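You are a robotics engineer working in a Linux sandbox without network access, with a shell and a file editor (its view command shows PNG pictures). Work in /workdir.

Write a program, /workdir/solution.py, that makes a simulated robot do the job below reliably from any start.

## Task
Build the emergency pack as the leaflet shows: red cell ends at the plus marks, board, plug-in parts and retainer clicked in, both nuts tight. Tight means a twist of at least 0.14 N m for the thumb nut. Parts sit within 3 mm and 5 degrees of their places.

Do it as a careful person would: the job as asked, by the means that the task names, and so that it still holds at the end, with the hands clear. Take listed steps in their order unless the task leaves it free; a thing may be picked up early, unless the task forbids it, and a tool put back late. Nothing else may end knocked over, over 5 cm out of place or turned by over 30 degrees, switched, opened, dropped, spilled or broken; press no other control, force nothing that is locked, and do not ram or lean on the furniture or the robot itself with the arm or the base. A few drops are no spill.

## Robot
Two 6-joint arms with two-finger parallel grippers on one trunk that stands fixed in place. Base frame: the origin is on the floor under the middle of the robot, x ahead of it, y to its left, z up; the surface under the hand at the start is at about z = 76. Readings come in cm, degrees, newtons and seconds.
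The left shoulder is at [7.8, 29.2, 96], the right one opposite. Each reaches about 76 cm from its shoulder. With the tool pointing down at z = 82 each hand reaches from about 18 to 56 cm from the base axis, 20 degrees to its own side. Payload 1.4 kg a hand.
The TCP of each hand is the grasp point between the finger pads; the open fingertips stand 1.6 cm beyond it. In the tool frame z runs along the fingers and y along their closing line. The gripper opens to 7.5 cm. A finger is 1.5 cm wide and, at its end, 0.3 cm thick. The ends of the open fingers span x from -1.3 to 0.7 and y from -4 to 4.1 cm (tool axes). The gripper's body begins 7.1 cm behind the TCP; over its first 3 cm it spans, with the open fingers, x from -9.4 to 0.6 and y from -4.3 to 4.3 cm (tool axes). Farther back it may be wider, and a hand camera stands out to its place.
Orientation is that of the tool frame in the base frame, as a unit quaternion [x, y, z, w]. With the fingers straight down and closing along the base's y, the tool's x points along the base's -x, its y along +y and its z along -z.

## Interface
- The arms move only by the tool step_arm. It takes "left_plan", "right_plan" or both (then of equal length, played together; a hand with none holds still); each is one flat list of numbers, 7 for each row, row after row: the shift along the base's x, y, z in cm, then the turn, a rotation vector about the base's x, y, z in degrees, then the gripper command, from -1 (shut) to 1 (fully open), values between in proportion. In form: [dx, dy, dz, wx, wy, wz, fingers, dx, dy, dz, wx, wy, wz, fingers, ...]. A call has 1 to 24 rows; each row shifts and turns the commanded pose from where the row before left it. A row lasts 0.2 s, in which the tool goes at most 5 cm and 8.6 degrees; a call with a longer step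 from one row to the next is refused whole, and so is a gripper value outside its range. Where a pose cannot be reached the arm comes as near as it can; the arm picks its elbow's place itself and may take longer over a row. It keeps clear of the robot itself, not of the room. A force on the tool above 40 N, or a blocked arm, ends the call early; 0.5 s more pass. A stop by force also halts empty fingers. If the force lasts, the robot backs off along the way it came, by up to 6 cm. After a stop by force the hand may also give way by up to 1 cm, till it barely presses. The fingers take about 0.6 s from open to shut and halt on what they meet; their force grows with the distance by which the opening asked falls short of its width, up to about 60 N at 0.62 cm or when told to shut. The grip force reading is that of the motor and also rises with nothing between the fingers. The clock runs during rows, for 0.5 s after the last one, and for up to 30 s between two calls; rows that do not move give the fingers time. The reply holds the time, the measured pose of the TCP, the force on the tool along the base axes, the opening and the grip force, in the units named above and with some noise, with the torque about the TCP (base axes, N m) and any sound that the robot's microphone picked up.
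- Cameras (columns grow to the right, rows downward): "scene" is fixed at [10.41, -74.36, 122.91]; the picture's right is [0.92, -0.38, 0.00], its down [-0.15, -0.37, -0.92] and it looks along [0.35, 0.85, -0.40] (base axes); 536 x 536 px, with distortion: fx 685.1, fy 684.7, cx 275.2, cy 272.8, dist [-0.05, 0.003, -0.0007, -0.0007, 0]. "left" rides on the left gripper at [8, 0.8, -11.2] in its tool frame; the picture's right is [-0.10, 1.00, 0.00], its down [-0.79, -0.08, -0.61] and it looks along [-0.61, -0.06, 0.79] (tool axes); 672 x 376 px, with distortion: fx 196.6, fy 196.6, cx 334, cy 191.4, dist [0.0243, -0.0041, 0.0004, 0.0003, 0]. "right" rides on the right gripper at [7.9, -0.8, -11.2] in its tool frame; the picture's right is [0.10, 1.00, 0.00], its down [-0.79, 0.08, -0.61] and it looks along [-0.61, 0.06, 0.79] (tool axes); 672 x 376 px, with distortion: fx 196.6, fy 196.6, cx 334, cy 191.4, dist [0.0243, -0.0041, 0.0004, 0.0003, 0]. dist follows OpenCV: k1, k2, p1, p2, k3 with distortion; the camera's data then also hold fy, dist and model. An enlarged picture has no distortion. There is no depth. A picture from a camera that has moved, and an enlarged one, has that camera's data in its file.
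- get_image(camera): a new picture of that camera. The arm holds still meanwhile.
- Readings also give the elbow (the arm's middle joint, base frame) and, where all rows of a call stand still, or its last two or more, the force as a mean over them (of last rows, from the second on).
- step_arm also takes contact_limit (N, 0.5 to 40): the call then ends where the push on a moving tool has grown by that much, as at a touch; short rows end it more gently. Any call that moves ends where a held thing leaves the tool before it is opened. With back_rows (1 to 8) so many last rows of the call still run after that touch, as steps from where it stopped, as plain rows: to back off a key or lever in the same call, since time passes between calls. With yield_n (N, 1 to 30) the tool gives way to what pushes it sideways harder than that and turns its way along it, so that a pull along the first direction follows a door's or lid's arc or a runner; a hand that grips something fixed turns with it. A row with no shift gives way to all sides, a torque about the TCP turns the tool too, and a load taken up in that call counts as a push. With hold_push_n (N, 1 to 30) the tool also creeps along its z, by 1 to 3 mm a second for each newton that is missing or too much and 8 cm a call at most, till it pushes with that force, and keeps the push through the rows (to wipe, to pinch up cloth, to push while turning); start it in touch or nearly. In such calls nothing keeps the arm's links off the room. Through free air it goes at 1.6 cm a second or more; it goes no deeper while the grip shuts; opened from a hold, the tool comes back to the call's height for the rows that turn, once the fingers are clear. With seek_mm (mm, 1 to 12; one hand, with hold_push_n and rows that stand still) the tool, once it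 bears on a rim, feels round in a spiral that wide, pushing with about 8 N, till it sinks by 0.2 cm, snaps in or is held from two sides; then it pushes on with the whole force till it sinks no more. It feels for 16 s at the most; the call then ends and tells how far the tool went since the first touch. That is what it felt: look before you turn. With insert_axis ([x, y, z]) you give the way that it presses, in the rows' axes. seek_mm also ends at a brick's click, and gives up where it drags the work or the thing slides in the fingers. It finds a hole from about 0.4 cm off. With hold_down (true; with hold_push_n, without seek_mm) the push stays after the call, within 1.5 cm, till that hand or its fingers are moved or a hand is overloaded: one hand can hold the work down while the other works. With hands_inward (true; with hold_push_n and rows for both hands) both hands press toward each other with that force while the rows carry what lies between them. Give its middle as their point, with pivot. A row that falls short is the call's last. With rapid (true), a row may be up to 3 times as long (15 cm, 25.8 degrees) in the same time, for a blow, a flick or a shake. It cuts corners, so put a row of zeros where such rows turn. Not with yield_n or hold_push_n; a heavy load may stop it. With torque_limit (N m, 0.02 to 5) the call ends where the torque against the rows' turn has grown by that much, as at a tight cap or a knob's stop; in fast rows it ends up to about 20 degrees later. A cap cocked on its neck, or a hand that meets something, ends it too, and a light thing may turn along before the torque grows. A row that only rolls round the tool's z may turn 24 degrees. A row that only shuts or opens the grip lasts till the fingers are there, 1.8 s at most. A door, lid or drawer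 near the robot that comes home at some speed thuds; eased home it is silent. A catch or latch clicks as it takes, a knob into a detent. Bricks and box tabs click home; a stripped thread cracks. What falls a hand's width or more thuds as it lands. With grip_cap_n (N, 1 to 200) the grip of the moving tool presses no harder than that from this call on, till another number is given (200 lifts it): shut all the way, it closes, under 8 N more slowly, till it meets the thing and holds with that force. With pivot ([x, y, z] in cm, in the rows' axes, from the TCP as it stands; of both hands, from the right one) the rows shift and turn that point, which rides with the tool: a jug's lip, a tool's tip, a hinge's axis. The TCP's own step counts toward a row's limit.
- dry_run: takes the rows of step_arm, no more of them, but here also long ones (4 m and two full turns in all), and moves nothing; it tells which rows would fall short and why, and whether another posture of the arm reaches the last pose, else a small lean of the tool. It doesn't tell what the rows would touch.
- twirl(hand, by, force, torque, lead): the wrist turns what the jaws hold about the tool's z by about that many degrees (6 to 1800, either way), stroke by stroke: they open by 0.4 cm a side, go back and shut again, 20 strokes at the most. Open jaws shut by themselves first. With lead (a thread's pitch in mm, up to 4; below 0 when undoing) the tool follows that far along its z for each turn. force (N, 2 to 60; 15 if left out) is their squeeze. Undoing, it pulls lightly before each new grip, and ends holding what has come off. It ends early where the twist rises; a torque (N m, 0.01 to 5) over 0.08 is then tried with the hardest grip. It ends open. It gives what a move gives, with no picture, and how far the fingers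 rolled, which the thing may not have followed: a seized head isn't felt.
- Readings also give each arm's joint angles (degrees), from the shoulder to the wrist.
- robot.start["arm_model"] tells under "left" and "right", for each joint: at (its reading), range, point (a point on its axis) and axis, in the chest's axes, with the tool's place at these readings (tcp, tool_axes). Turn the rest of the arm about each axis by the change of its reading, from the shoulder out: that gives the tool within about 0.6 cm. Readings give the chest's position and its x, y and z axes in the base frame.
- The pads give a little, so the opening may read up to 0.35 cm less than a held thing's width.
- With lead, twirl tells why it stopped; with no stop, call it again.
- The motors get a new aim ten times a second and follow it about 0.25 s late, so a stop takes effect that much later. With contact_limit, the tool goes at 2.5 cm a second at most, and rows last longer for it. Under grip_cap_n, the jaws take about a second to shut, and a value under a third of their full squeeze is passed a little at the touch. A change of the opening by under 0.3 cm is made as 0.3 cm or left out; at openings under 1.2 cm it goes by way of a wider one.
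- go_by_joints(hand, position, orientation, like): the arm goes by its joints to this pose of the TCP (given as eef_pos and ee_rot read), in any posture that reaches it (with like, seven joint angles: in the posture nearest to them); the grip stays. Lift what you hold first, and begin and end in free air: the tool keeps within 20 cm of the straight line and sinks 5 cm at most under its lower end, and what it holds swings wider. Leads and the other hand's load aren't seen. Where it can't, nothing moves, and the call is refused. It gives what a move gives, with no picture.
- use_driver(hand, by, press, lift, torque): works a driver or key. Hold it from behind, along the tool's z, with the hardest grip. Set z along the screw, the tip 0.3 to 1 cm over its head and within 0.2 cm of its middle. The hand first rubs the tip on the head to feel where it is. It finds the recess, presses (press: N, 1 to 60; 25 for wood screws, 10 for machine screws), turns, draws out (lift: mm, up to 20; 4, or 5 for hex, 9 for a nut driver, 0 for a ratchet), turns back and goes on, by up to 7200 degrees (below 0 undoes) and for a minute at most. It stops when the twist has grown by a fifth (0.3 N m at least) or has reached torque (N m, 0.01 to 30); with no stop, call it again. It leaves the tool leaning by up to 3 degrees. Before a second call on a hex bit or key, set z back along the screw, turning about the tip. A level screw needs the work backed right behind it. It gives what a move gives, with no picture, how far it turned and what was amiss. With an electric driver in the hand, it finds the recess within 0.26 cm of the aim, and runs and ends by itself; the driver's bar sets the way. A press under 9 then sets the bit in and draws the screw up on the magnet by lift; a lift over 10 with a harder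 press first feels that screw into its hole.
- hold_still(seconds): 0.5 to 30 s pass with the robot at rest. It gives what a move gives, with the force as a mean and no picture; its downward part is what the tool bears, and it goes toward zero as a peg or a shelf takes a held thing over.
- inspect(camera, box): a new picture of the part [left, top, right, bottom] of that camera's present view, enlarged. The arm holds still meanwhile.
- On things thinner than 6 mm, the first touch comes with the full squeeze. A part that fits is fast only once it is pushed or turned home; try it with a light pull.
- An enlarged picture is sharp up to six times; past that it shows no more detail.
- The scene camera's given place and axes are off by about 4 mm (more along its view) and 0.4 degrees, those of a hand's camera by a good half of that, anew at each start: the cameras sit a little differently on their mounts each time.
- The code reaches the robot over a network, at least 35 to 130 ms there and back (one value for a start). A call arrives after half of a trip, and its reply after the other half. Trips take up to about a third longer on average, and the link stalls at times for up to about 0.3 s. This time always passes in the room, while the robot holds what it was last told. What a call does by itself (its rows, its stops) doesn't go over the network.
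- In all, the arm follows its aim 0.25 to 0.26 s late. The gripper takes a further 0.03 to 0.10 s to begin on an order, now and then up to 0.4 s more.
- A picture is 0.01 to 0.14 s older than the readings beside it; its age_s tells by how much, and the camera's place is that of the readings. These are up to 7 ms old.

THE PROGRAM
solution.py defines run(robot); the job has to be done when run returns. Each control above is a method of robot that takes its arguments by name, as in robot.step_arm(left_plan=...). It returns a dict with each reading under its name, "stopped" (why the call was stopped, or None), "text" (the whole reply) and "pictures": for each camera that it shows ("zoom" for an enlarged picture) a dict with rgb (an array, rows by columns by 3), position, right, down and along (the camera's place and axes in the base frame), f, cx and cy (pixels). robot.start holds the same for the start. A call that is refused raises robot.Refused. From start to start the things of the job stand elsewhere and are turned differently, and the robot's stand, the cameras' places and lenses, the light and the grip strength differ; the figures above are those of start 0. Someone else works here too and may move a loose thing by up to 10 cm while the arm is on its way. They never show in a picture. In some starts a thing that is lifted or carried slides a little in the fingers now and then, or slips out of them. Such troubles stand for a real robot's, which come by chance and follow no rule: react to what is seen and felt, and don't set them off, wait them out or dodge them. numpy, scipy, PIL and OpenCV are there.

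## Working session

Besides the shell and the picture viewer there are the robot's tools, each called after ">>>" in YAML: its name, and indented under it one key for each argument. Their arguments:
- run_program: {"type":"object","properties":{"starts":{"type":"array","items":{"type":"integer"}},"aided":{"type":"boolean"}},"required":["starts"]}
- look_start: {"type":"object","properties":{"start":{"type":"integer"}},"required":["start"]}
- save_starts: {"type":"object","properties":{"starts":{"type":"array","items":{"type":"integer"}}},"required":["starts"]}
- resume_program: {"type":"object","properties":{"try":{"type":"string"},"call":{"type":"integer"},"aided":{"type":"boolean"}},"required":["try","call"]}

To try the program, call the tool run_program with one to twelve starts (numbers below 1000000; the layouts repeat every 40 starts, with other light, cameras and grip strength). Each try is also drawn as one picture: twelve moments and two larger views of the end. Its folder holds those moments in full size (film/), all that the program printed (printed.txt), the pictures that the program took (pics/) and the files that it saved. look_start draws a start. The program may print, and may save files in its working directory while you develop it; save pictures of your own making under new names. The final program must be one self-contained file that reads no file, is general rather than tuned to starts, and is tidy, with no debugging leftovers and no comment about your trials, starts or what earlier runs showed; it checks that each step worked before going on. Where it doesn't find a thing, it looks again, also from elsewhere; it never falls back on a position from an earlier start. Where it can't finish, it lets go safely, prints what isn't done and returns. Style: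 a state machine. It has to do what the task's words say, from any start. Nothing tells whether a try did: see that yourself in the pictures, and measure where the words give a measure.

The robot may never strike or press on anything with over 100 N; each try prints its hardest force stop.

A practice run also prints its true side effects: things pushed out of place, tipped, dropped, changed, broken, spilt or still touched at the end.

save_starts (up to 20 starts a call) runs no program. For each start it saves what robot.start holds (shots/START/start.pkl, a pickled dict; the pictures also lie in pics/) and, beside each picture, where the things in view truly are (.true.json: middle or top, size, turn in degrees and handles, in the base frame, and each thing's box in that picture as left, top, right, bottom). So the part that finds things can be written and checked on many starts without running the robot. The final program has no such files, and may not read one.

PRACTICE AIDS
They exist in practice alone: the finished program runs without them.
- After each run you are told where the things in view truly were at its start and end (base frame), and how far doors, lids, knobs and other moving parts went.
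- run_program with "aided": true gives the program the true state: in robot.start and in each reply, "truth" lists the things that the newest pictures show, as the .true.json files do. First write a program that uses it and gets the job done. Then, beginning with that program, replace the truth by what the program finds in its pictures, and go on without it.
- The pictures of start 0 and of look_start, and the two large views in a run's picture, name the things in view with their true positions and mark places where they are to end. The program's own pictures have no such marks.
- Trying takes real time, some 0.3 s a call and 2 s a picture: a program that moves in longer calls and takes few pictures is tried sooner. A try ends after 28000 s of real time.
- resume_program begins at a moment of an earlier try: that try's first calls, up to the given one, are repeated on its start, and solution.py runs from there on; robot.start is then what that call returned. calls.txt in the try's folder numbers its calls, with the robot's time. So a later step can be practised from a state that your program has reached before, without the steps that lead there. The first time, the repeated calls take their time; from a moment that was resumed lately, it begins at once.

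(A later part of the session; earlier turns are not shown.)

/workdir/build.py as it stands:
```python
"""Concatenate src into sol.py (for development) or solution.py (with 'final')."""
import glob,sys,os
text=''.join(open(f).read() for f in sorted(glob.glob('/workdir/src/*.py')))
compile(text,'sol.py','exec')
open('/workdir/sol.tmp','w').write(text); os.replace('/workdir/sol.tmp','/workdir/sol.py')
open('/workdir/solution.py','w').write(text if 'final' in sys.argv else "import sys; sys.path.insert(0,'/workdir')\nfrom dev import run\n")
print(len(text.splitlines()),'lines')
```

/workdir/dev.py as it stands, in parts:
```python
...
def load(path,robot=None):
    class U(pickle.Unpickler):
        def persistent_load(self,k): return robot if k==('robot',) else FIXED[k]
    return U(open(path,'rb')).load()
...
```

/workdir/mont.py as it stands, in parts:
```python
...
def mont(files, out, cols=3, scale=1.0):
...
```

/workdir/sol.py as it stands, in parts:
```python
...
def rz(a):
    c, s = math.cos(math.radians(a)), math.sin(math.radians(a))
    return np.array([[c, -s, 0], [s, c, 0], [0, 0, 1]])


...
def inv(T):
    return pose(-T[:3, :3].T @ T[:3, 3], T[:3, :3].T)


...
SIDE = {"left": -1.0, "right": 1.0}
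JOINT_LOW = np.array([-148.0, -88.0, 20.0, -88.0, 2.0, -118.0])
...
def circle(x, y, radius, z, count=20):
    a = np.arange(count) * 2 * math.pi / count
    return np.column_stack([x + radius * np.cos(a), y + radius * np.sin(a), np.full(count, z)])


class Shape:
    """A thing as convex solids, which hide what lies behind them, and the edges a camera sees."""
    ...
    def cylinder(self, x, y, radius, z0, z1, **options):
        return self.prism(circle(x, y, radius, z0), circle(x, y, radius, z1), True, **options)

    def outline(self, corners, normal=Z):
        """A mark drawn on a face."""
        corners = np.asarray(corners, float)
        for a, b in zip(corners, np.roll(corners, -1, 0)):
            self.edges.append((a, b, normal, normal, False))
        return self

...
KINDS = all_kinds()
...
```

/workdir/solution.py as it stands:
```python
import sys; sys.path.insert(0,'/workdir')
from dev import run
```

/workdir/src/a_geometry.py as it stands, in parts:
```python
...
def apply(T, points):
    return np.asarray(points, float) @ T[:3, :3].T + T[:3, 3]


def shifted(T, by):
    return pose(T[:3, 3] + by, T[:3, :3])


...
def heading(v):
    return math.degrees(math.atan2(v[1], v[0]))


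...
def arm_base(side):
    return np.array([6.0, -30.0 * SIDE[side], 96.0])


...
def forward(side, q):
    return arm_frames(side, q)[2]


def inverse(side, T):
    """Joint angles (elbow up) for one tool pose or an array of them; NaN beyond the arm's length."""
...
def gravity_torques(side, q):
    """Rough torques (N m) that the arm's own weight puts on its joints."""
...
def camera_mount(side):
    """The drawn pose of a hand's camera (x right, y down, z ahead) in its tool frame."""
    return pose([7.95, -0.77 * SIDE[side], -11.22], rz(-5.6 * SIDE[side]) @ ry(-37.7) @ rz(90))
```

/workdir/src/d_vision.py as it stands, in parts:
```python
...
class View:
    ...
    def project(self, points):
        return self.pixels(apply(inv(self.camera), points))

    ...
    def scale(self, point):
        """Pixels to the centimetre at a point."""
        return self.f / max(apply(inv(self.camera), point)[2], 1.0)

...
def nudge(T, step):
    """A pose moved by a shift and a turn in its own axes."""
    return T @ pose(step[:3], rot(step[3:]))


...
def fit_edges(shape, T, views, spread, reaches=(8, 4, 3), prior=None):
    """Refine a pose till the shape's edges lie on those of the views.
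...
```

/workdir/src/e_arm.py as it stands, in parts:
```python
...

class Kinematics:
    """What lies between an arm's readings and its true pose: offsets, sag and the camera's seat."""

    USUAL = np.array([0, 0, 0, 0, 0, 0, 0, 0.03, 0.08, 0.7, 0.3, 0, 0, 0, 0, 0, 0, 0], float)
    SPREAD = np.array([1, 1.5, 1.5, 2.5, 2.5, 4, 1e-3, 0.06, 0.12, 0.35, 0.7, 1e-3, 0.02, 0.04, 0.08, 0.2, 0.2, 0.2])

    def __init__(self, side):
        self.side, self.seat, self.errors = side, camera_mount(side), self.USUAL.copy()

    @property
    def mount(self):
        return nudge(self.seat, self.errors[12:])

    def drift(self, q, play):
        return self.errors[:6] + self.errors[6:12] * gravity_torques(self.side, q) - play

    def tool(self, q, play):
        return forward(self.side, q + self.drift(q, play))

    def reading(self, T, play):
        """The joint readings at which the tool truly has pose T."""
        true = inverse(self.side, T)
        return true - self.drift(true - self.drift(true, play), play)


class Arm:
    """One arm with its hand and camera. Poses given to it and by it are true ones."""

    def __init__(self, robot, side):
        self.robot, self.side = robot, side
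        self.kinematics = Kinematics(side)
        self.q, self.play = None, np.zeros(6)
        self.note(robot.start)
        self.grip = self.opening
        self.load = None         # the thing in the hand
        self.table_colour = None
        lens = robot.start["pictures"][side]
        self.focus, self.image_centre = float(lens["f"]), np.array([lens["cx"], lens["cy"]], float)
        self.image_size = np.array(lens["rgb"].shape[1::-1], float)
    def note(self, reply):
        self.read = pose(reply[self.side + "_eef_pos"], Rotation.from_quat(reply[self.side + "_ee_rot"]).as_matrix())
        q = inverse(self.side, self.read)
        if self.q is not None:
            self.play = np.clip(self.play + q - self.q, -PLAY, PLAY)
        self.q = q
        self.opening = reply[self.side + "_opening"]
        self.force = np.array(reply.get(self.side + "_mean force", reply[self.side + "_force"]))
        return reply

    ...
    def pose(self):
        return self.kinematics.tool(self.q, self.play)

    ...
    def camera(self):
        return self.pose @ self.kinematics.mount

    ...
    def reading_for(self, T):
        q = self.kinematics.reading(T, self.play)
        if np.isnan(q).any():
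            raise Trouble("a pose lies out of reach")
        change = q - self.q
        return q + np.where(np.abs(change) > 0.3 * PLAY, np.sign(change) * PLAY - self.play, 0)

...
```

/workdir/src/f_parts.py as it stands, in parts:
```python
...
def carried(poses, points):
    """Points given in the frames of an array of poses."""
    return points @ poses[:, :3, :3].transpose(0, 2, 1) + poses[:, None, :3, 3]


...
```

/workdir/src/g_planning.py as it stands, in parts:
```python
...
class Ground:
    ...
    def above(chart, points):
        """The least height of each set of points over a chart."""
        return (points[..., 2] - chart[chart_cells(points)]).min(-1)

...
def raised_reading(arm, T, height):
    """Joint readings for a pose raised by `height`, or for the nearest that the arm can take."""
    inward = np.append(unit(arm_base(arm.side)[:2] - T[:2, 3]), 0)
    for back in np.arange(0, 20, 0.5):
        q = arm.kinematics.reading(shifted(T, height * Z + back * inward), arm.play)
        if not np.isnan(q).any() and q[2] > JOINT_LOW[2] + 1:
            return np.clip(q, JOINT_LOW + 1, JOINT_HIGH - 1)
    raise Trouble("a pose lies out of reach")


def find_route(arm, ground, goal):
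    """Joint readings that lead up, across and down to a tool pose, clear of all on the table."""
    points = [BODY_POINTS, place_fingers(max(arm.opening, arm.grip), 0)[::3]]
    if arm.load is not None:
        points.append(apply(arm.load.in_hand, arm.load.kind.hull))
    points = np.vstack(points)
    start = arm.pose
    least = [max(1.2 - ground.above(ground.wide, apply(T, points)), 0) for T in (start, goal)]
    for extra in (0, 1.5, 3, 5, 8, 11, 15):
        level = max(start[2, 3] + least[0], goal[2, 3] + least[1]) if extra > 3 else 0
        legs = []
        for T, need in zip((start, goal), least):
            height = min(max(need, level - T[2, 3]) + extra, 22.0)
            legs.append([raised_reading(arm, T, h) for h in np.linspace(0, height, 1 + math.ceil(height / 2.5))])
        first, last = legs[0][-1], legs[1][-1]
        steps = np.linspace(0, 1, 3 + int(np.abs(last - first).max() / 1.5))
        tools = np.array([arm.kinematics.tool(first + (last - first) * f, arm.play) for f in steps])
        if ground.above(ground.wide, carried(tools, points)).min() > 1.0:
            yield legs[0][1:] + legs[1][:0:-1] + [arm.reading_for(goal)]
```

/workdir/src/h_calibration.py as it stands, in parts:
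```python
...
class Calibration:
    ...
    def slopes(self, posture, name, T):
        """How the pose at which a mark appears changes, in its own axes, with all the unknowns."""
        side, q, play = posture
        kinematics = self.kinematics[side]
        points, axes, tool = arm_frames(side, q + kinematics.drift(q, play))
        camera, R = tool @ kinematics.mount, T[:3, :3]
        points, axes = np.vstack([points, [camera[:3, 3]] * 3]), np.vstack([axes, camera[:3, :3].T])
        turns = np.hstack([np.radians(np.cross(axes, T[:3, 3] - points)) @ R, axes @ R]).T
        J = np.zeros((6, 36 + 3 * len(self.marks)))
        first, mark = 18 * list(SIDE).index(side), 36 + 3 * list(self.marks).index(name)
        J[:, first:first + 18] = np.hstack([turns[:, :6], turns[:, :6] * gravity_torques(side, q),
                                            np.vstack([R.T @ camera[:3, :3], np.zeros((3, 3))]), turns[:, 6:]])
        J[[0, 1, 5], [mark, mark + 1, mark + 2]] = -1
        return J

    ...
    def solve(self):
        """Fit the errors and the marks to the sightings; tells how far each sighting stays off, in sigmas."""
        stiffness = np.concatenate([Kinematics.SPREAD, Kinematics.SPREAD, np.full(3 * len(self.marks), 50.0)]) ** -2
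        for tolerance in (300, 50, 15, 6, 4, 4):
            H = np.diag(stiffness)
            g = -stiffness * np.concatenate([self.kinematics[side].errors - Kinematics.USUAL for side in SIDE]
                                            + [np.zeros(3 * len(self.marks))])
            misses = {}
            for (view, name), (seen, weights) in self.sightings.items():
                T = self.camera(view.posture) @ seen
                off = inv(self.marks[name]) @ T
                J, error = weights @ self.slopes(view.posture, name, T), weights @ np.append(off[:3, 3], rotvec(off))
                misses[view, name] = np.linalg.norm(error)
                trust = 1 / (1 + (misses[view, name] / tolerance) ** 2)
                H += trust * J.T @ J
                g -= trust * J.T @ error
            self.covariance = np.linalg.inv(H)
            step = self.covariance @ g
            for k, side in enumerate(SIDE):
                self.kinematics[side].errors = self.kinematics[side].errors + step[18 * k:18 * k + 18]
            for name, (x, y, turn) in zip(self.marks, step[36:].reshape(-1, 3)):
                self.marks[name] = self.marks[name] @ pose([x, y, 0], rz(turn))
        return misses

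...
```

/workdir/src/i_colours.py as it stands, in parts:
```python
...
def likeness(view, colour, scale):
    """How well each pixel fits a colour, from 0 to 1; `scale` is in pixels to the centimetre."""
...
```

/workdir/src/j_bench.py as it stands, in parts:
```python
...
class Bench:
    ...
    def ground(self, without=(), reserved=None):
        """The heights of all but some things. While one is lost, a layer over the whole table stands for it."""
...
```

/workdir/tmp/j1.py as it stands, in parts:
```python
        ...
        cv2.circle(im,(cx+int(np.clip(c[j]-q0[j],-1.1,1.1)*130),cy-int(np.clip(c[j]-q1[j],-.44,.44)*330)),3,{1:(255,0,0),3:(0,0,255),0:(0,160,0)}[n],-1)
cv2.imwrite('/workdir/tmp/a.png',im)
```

```bash
cd /workdir && python3 - <<'E'
import re
def sub(f,a,b,c=1):
    s=open(f).read(); assert a in s,(f,a); open(f,'w').write(s.replace(a,b) if c==0 else s.replace(a,b,c))
f='src/e_arm.py'
s=open(f).read()
i=s.index('class Kinematics:'); j=s.index('class Arm:')
s=s[:i]+'''class Kinematics:
    """What lies between an arm's readings and its true pose."""

    # Six each: the joints' offsets, their sag under load, the camera's seat, and the arm's (shift, tilt, reach).
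    USUAL = np.array([0, 0, 0, 0, 0, 0, 0, 0.03, 0.08, 0.7, 0.3, 0, 0, 0, 0, 0, 0, 0, 0, 0, 0, 0, -0.4, 0.3])
    SPREAD = np.array([1, 1.5, 1.5, 2.5, 2.5, 4, 1e-3, 0.06, 0.12, 0.35, 0.7, 1e-3,
                       0.02, 0.04, 0.08, 0.2, 0.2, 0.2, 0.5, 0.4, 0.3, 0.4, 0.6, 0.25])

    def __init__(self, side):
        self.side, self.seat, self.errors = side, camera_mount(side), self.USUAL.copy()

    @property
    def mount(self):
        return nudge(self.seat, self.errors[12:18])

    def outward(self, q):
        return rz(SIDE[self.side] * q[0])[:, 0]

    def base(self, q):
        """How the whole arm is displaced in a posture."""
        at = pose(arm_base(self.side))
        return nudge(at, np.append(self.errors[18:23], 0)) @ shifted(inv(at), self.errors[23] * self.outward(q))

    def drift(self, q, play):
        return self.errors[:6] + self.errors[6:12] * gravity_torques(self.side, q) - play

    def tool(self, q, play):
        return self.base(q) @ forward(self.side, q + self.drift(q, play))

    def reading(self, T, play):
        """The joint readings at which the tool truly has pose T."""
        q = inverse(self.side, shifted(T, 0.1 * (arm_base(self.side) - T[:3, 3])))
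        for _ in range(3):
            q = inverse(self.side, inv(self.base(q)) @ T) - self.drift(q, play)
        return q


'''+s[j:]
open(f,'w').write(s)
sub(f,'''        q = inverse(self.side, self.read)
        if self.q''','''        q, coarse = inverse(self.side, self.read), np.delete(reply[self.side + "_joint angles"], 2)
        q = q if np.abs(q - coarse).max() < 1 else coarse
        if self.q''')
f='src/h_calibration.py'
sub(f,'''        camera, R = tool @ kinematics.mount, T[:3, :3]
        points, axes = np.vstack([points, [camera[:3, 3]] * 3]), np.vstack([axes, camera[:3, :3].T])
        turns = np.hstack([np.radians(np.cross(axes, T[:3, 3] - points)) @ R, axes @ R]).T
        J = np.zeros((6, 36 + 3 * len(self.marks)))
        first, mark = 18 * list(SIDE).index(side), 36 + 3 * list(self.marks).index(name)
        J[:, first:first + 18] = np.hstack([turns[:, :6], turns[:, :6] * gravity_torques(side, q),
                                            np.vstack([R.T @ camera[:3, :3], np.zeros((3, 3))]), turns[:, 6:]])
''','''        camera, T = tool @ kinematics.mount, inv(kinematics.base(q)) @ T
        points = np.vstack([points, [camera[:3, 3]] * 3, [arm_base(side)] * 2])
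        axes = np.vstack([axes, camera[:3, :3].T, X, Y])
        turns = np.hstack([np.radians(np.cross(axes, T[:3, 3] - points)) @ T[:3, :3], axes @ T[:3, :3]]).T
        shifts = np.vstack([T[:3, :3].T @ np.vstack([axes[6:], Z, kinematics.outward(q)]).T, np.zeros((3, 7))])
        J = np.zeros((6, 48 + 3 * len(self.marks)))
        first, mark = 24 * list(SIDE).index(side), 48 + 3 * list(self.marks).index(name)
        J[:, first:first + 24] = np.hstack([turns[:, :6], turns[:, :6] * gravity_torques(side, q), shifts[:, :3],
                                            turns[:, 6:9], shifts[:, 3:6], turns[:, 9:], shifts[:, 6:]])
''')
sub(f,'step[18 * k:18 * k + 18]','step[24 * k:24 * k + 24]'); sub(f,'step[36:]','step[48:]')
f='src/g_planning.py'
sub(f,'q[2] > JOINT_LOW[2] + 1:','q[2] > JOINT_LOW[2] + min(1 + height, 12):')
sub(f,'''        steps = np.linspace(0, 1, 3 + int(np.abs(last - first).max() / 1.5))
        tools = np.array([arm.kinematics.tool(first + (last - first) * f, arm.play) for f in steps])
        if ground.above(ground.wide, carried(tools, points)).min() > 1.0:
            yield legs[0][1:] + legs[1][:0:-1] + [arm.reading_for(goal)]
''','''        for corner in ([], [np.append(first[0], last[1:])], [np.append(last[0], first[1:])]):
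            stops = [first] + corner + [last]
            tools = np.array([arm.kinematics.tool(q, arm.play) for a, b in zip(stops, stops[1:])
                              for q in np.linspace(a, b, 3 + int(np.abs(b - a).max() / 1.5))])
            if ground.above(ground.wide, carried(tools, points)).min() > 1.0:
                yield legs[0][1:] + corner + legs[1][:0:-1] + [arm.reading_for(goal)]
''')
E
python3 build.py; cat > tmp/n2.py <<'E'
import dev; from dev import *
class R: 
    start={}; Refused=Exception
for st in (0,7,16):
    job,calls,t,truth=load(f'runs/013_start{st}/st/'+[f for f in os.listdir(f'runs/013_start{st}/st') if 'LOCATE' in f][0],R())
    C=job.worker.calibration
    for k in C.kinematics.values(): k.errors=np.append(k.errors,Kinematics.USUAL[18:])
    t0=time.time(); m=C.solve(); m=C.solve(); print(st,np.sort(list(m.values())).round(1),time.time()-t0)
    for k in C.kinematics.values(): print(k.errors)
    for k,T in C.marks.items(): print(k,heading(T[:,0]),apply(T,KINDS[k].centre)-truth[k][0]['centre'],truth[k][0]['yaw'])
    k=C.kinematics['left']; q=np.array([20,30,100,50,80,10.]); print(k.reading(k.tool(q,np.zeros(6)),np.zeros(6))-q)
    for f in sorted(glob.glob(f'runs/013_start{st}/dbg/*.pkl'))[38:]:
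        v,items=load(f); n=f.split('_')[-1][:-4]
        if n=='cal' or n not in truth: continue
        sh,T=items[0]; T2=C.camera(v.posture)@inv(v.camera)@T; mid=apply(T2,KINDS[n].centre); t=min(truth[n],key=lambda t:np.linalg.norm(mid-t['centre']))
        if np.linalg.norm(mid-t['centre'])<2.5: print('  ',f[-14:],v.posture[0],np.array(t['centre']),'old',apply(T,KINDS[n].centre)-t['centre'],'new',mid-t['centre'])
E
./py tmp/n2.py
```

```text
1906 lines
0 [1.  1.3 1.4 1.4 1.4 1.5 1.7 1.7 1.8 2.  2.1 2.2 2.2 2.4 2.4 2.4 2.4 2.6 2.7 3.  3.1 3.2 3.2 3.3 3.9 4.  4.7] 0.3610091209411621
[ 0.61  0.23  0.03 -2.73  1.3  -2.33  0.    0.05  0.01  0.94  1.68 -0.   -0.    0.04 -0.05 -0.03 -0.04  0.05 -0.1  -0.2   0.06 -0.11 -0.59  0.02]
[-0.06 -0.54  0.92 -2.33  0.14 -4.14  0.    0.06  0.1   0.53  1.22  0.    0.    0.03 -0.13  0.05  0.1  -0.01  0.32  0.23  0.38 -0.03 -0.13  0.26]
cover 93.8403270951878 [ 1.06 -0.01  0.  ] 94.0
case -89.55533451479674 [ 0.91  0.   -0.03] -90.0
[-0.  0. -0. -0.  0. -0.]
   /040_board.pkl right [51.4 -9.4 77. ] old [ 0.77 -0.49 -0.14] new [ 1.04 -0.25 -0.09]
   /041_board.pkl right [51.4 -9.4 77. ] old [ 0.66 -0.19 -0.09] new [ 0.94  0.03 -0.06]
   g/046_rest.pkl right [ 29.9 -22.1  76.8] old [ 0.56 -0.33  0.04] new [ 0.76 -0.2   0.16]
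   g/047_rest.pkl right [ 29.9 -22.1  76.8] old [ 0.66 -0.26 -0.02] new [ 0.8  -0.08  0.08]
   g/048_rest.pkl left [ 29.9 -22.1  76.8] old [ 0.63 -0.23  0.12] new [ 1.19 -0.08 -0.1 ]
7 [0.7 1.  1.1 1.1 1.2 1.4 1.4 1.4 1.5 1.5 1.6 2.1 2.2 2.2 2.4 2.5 2.7 2.7 2.8 3.  3.1 3.1 3.5 3.6 3.7 4.  4.2 4.8 5.3 5.4] 0.36817193031311035
[ 0.25  0.01  0.09 -1.61 -0.01  1.94  0.    0.05  0.04  0.69  0.34 -0.   -0.    0.03  0.09 -0.1  -0.03  0.03  0.15  0.01  0.2   0.2  -0.26  0.24]
[-0.54  0.46  0.21 -2.03  0.14  1.82  0.    0.04  0.09  0.39  0.51 -0.    0.    0.01  0.03 -0.16  0.01 -0.05 -0.06 -0.2   0.4  -0.16 -0.48  0.09]
cover -92.27311065126223 [ 0.74 -0.4   0.  ] -92.0
case 105.65199292869079 [ 0.59 -0.54 -0.03] 106.0
[0. 0. 0. 0. 0. 0.]
   /045_board.pkl right [ 65.  -19.3  77. ] old [ 0.25 -0.21 -0.34] new [ 0.5  -0.44 -0.13]
   /046_board.pkl right [ 65.  -19.3  77. ] old [ 0.2  -0.23 -0.4 ] new [ 0.51 -0.53 -0.21]
   /047_board.pkl right [ 65.  -19.3  77. ] old [ 0.31 -0.38 -0.31] new [ 0.51 -0.58 -0.14]
   g/053_cell.pkl right [ 56.3 -27.1  77. ] old [ 0.3  -0.37 -0.67] new [ 0.52 -0.63 -0.51]
   g/054_cell.pkl right [ 56.3 -27.1  77. ] old [ 0.28 -0.51 -0.57] new [ 0.44 -0.78 -0.41]
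   g/055_cell.pkl right [ 53.7 -17.3  77.1] old [ 0.62 -0.25 -0.73] new [ 0.81 -0.48 -0.61]
   g/056_cell.pkl right [ 53.7 -17.3  77.1] old [ 0.37  0.06 -0.41] new [ 0.6 -0.2 -0.3]
   g/057_cell.pkl right [ 65.6 -37.8  76.7] old [ 0.28 -0.33 -0.85] new [ 0.55 -0.61 -0.6 ]
   g/058_cell.pkl right [ 65.6 -37.8  76.7] old [ 0.19 -0.09 -0.57] new [ 0.47 -0.44 -0.32]
   bg/061_nut.pkl right [ 46.4 -35.7  76.6] old [ 0.19 -0.35 -0.11] new [ 0.43 -0.59  0.08]
   bg/062_nut.pkl right [ 46.4 -35.7  76.6] old [ 0.25 -0.47 -0.07] new [ 0.46 -0.65  0.06]
   bg/065_nut.pkl right [ 36.8 -19.9  76.6] old [ 0.2  -0.3  -0.17] new [ 0.37 -0.49 -0.06]
   bg/066_nut.pkl right [ 36.8 -19.9  76.6] old [ 0.41 -0.26  0.05] new [ 0.55 -0.4   0.1 ]
   bg/067_nut.pkl right [ 36.8 -19.9  76.6] old [ 0.4  -0.24  0.01] new [ 0.55 -0.45  0.14]
   bg/068_nut.pkl right [ 36.8 -19.9  76.6] old [ 0.4  -0.28 -0.04] new [ 0.61 -0.56  0.04]
   /069_block.pkl left [55.6 33.4 76.6] old [ 0.54  0.04 -0.11] new [ 0.92 -0.05  0.  ]
   /070_block.pkl left [55.6 33.4 76.6] old [ 0.42 -0.09 -0.22] new [ 0.8  -0.18 -0.02]
   1_selector.pkl left [40.5 19.7 76.6] old [ 0.57 -0.25 -0.08] new [ 0.85 -0.33 -0.01]
   2_selector.pkl left [40.5 19.7 76.6] old [ 0.54 -0.35 -0.03] new [ 0.84 -0.43  0.04]
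   076_button.pkl left [65.4 40.2 76.7] old [ 0.4   0.04 -0.39] new [ 0.82 -0.07 -0.19]
   077_button.pkl left [65.4 40.2 76.7] old [ 0.36 -0.09 -0.05] new [ 0.82 -0.18  0.17]
   /078_mains.pkl left [55.4 32.2 77.1] old [ 0.63 -0.05 -0.27] new [ 0.99 -0.15 -0.12]
   /079_mains.pkl left [55.4 32.2 77.1] old [ 0.53 -0.15 -0.2 ] new [ 0.92 -0.26 -0.02]
   g/080_fuse.pkl left [48.7 14.8 76.5] old [ 0.46 -0.26 -0.17] new [ 0.74 -0.37 -0.11]
   g/081_fuse.pkl left [48.7 14.8 76.5] old [ 0.45 -0.37 -0.12] new [ 0.74 -0.49 -0.05]
   2_retainer.pkl left [50.7 37.  77.5] old [0.15 0.51 0.12] new [0.52 0.43 0.28]
   g/092_lamp.pkl left [52.2 41.8 77.1] old [ 0.63  0.03 -0.55] new [ 1.02 -0.03 -0.38]
   g/093_lamp.pkl left [52.2 41.8 77.1] old [ 0.59 -0.27 -0.29] new [ 1.   -0.34 -0.09]
   g/094_lamp.pkl left [52.2 41.8 77.1] old [ 0.66 -0.06 -0.26] new [ 1.06 -0.13 -0.05]
   g/095_lamp.pkl left [52.2 41.8 77.1] old [ 0.58  0.1  -0.3 ] new [ 1.    0.04 -0.08]
16 [0.9 0.9 1.2 1.3 1.3 1.5 1.5 1.5 1.6 1.7 1.7 1.8 1.9 2.  2.1 2.1 2.2 2.3 2.5 2.5 2.6 2.7 3.  3.  3.3 3.3 3.6 4.1 4.9 9. ] 0.37763428688049316
[-0.49  0.05  1.27  1.47  1.1   0.01  0.    0.05  0.05  0.7   1.27 -0.   -0.01  0.03  0.09  0.03 -0.11  0.15  0.65 -0.   -0.06  0.11 -0.98  0.18]
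[ 1.09 -0.61  1.21 -2.68  0.96  1.8   0.    0.08 -0.12  1.    1.65 -0.    0.01  0.01  0.01  0.    0.04 -0.15 -0.29 -0.05  0.22 -0.15 -0.23  0.12]
cover -88.96898407714609 [0.14 0.23 0.  ] -90.0
case -89.12298666713689 [ 0.11  0.39 -0.03] -90.0
[0. 0. 0. 0. 0. 0.]
   /040_board.pkl right [ 43.  -30.8  77. ] old [ 0.65  1.33 -0.14] new [ 0.55  0.5  -0.03]
   /041_board.pkl right [ 43.  -30.8  77. ] old [ 0.67  1.3  -0.11] new [0.54 0.44 0.02]
   g/050_cell.pkl right [ 30.4 -34.5  77.5] old [ 0.64  0.81 -0.55] new [ 0.42  0.23 -0.44]
   g/051_cell.pkl right [ 30.4 -34.5  77.5] old [ 0.9   1.01 -0.37] new [ 0.67  0.4  -0.25]
   g/052_cell.pkl right [ 26.5 -42.   77.1] old [ 1.1   0.94 -0.55] new [ 0.71  0.41 -0.43]
   g/053_cell.pkl right [ 26.5 -42.   77.1] old [ 0.87  0.75 -0.51] new [ 0.46  0.24 -0.36]
   g/054_cell.pkl right [ 29.  -22.5  76.7] old [ 0.29  0.77 -0.57] new [ 0.3   0.26 -0.5 ]
   g/055_cell.pkl right [ 29.  -22.5  76.7] old [ 0.37  1.23 -0.43] new [ 0.4   0.68 -0.34]
   bg/062_nut.pkl right [ 17.8 -44.6  76.6] old [ 1.02  0.57 -0.02] new [0.56 0.22 0.1 ]
   bg/063_nut.pkl right [ 17.8 -44.6  76.6] old [ 1.01  0.55 -0.09] new [0.57 0.19 0.04]
   bg/072_nut.pkl right [ 34.3 -23.2  76.6] old [ 0.51  1.09 -0.82] new [ 0.54  0.45 -0.74]
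   bg/073_nut.pkl left [ 34.3 -23.2  76.6] old [ 0.44  0.71 -0.47] new [ 0.48  0.09 -0.51]
   8_selector.pkl left [42.9  4.2 76.6] old [-0.52  1.23 -0.58] new [ 0.06  0.51 -0.36]
   9_selector.pkl right [42.9  4.2 76.6] old [-0.32  1.26 -0.49] new [ 0.27  0.5  -0.46]
   g/096_fuse.pkl left [19.4 22.4 76.5] old [-1.43  0.24 -0.15] new [-0.52  0.   -0.1 ]
   g/097_fuse.pkl left [19.4 22.4 76.5] old [-1.39  0.44 -0.18] new [-0.51  0.2  -0.16]
   8_retainer.pkl left [34.9 17.6 77.5] old [-1.18  0.89 -0.37] new [-0.34  0.35 -0.17]
```

```bash
cd /workdir && cat > tmp/n3.py <<'E'
import dev; from dev import *; from mont import mont
ims=[]
for f,cols in (('7/dbg/045_board',['green']),('7/dbg/093_lamp',['grey']),('7/dbg/082_retainer',['black']),('7/dbg/066_nut',['gold']),('7/dbg/056_cell',['green'])):
    v,items=load(f'runs/013_start{f}.pkl'); sh,T=items[0]
    ims.append(v.rgb[:,:,::-1]); ims.append(cv2.imread(f'runs/013_start{f}.jpg'))
    ims.append(np.repeat((255*likeness(v,cols[0],v.scale(T[:3,3]))).astype(np.uint8)[...,None],3,2))
mont(ims,'tmp/a.png',3,0.75)
import json
for t in json.load(open(glob.glob('shots/7/pics/*scene.true.json')[0])): print(t['name'],t['size'])
E
./py tmp/n3.py
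```

```text
Traceback (most recent call last):
  File "/workdir/tmp/n3.py", line 9, in <module>
    for t in json.load(open(glob.glob('shots/7/pics/*scene.true.json')[0])): print(t['name'],t['size'])
                                                                                   ~^^^^^^^^
TypeError: string indices must be integers, not 'str'
```

View /workdir/tmp/a.png

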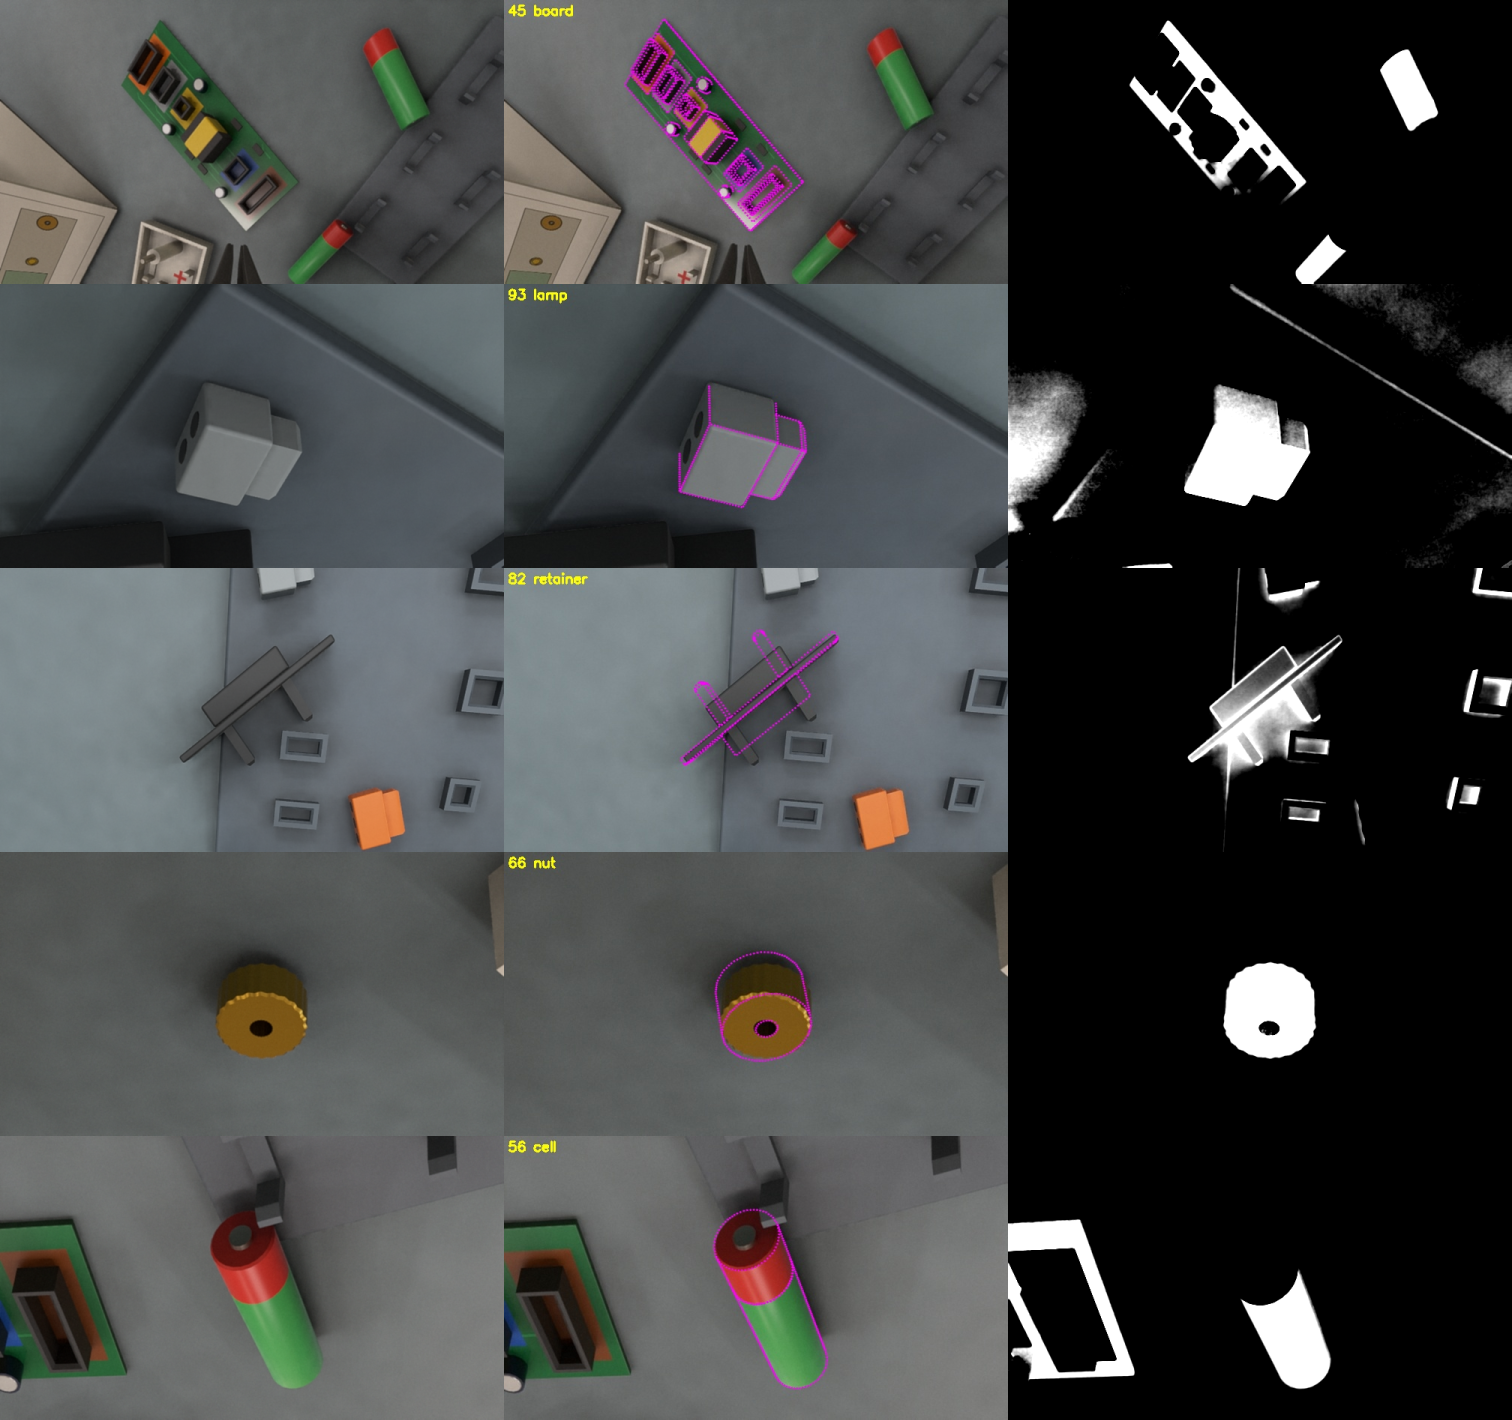

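```bash
cd /workdir && cat > tmp/n4.py <<'E'
import dev; from dev import *; from mont import mont
import json
J=json.load(open(glob.glob('shots/7/pics/*scene.true.json')[0])); 
for t in (J if isinstance(J,list) else [v for v in J.values() if isinstance(v,list)][0]): print(t['name'],t['size'])
V=[load(f) for f in sorted(glob.glob('runs/013_start*/dbg/*nut.pkl'))]
for low in (0,0.2,0.3,0.4,0.5,0.6):
    sh=Shape().cylinder(0,0,1.08,low,1.3).outline(circle(0,0,0.27,1.3,12))
    out=[]
    for v,items in V:
        T=pose(items[0][1][:3,3]); v.screens=v.screens[:2]
        f=fit_edges(sh,T,[v],[.5,.5,.5,.3,.3,1],(9,6,4,3)); out.append(f.support)
    print(low,np.array(out))
ims=[]
for v,items in V:
    c=v.project(apply(items[0][1],[0,0,.6])).astype(int); r=int(1.8*v.scale(items[0][1][:3,3]))
    M=np.array([[150/r,0,150-c[0]*150/r],[0,150/r,150-c[1]*150/r]]); ims.append(cv2.warpAffine(v.rgb[:,:,::-1].copy(),M,(300,300),flags=cv2.INTER_CUBIC))
mont(ims,'tmp/a.png',5,1)
E
./py tmp/n4.py
```

```text
pack case [28.0, 5.8, 5.0]
battery cell [1.4, 5.0, 1.4]
battery cell [1.4, 5.0, 1.4]
battery cell [1.4, 5.0, 1.4]
pack cover [28.0, 5.8, 2.6]
control board [14.0, 5.0, 2.1]
fuse carrier [1.0, 2.7, 2.0]
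current selector [1.2, 1.4, 2.0]
test button [1.1, 1.1, 3.4]
lamp terminal [1.1, 1.8, 2.0]
mains terminal [1.1, 2.3, 2.0]
cell retainer [7.2, 1.8, 2.9]
thumb nut [2.2, 2.2, 1.3]
thumb nut [2.2, 2.2, 1.3]
kitting block [20.0, 14.0, 1.2]
cell rest [13.0, 6.4, 1.7]
0 [0.07 0.12 0.03 0.65 0.67 0.05 0.1  0.73 0.68 0.88 0.69 0.26 0.41 0.64 0.7 ]
0.2 [0.08 0.13 0.04 0.72 0.71 0.04 0.07 0.73 0.69 0.89 0.71 0.26 0.47 0.66 0.68]
0.3 [0.1  0.13 0.04 0.79 0.66 0.04 0.09 0.71 0.77 0.89 0.68 0.23 0.68 0.62 0.65]
0.4 [0.09 0.08 0.03 0.8  0.79 0.06 0.1  0.67 0.73 0.89 0.78 0.27 0.77 0.7  0.76]
0.5 [0.08 0.09 0.04 0.63 0.74 0.06 0.08 0.62 0.6  0.89 0.76 0.26 0.52 0.71 0.76]
0.6 [0.08 0.1  0.03 0.63 0.63 0.06 0.08 0.64 0.6  0.89 0.65 0.25 0.53 0.6  0.61]
```

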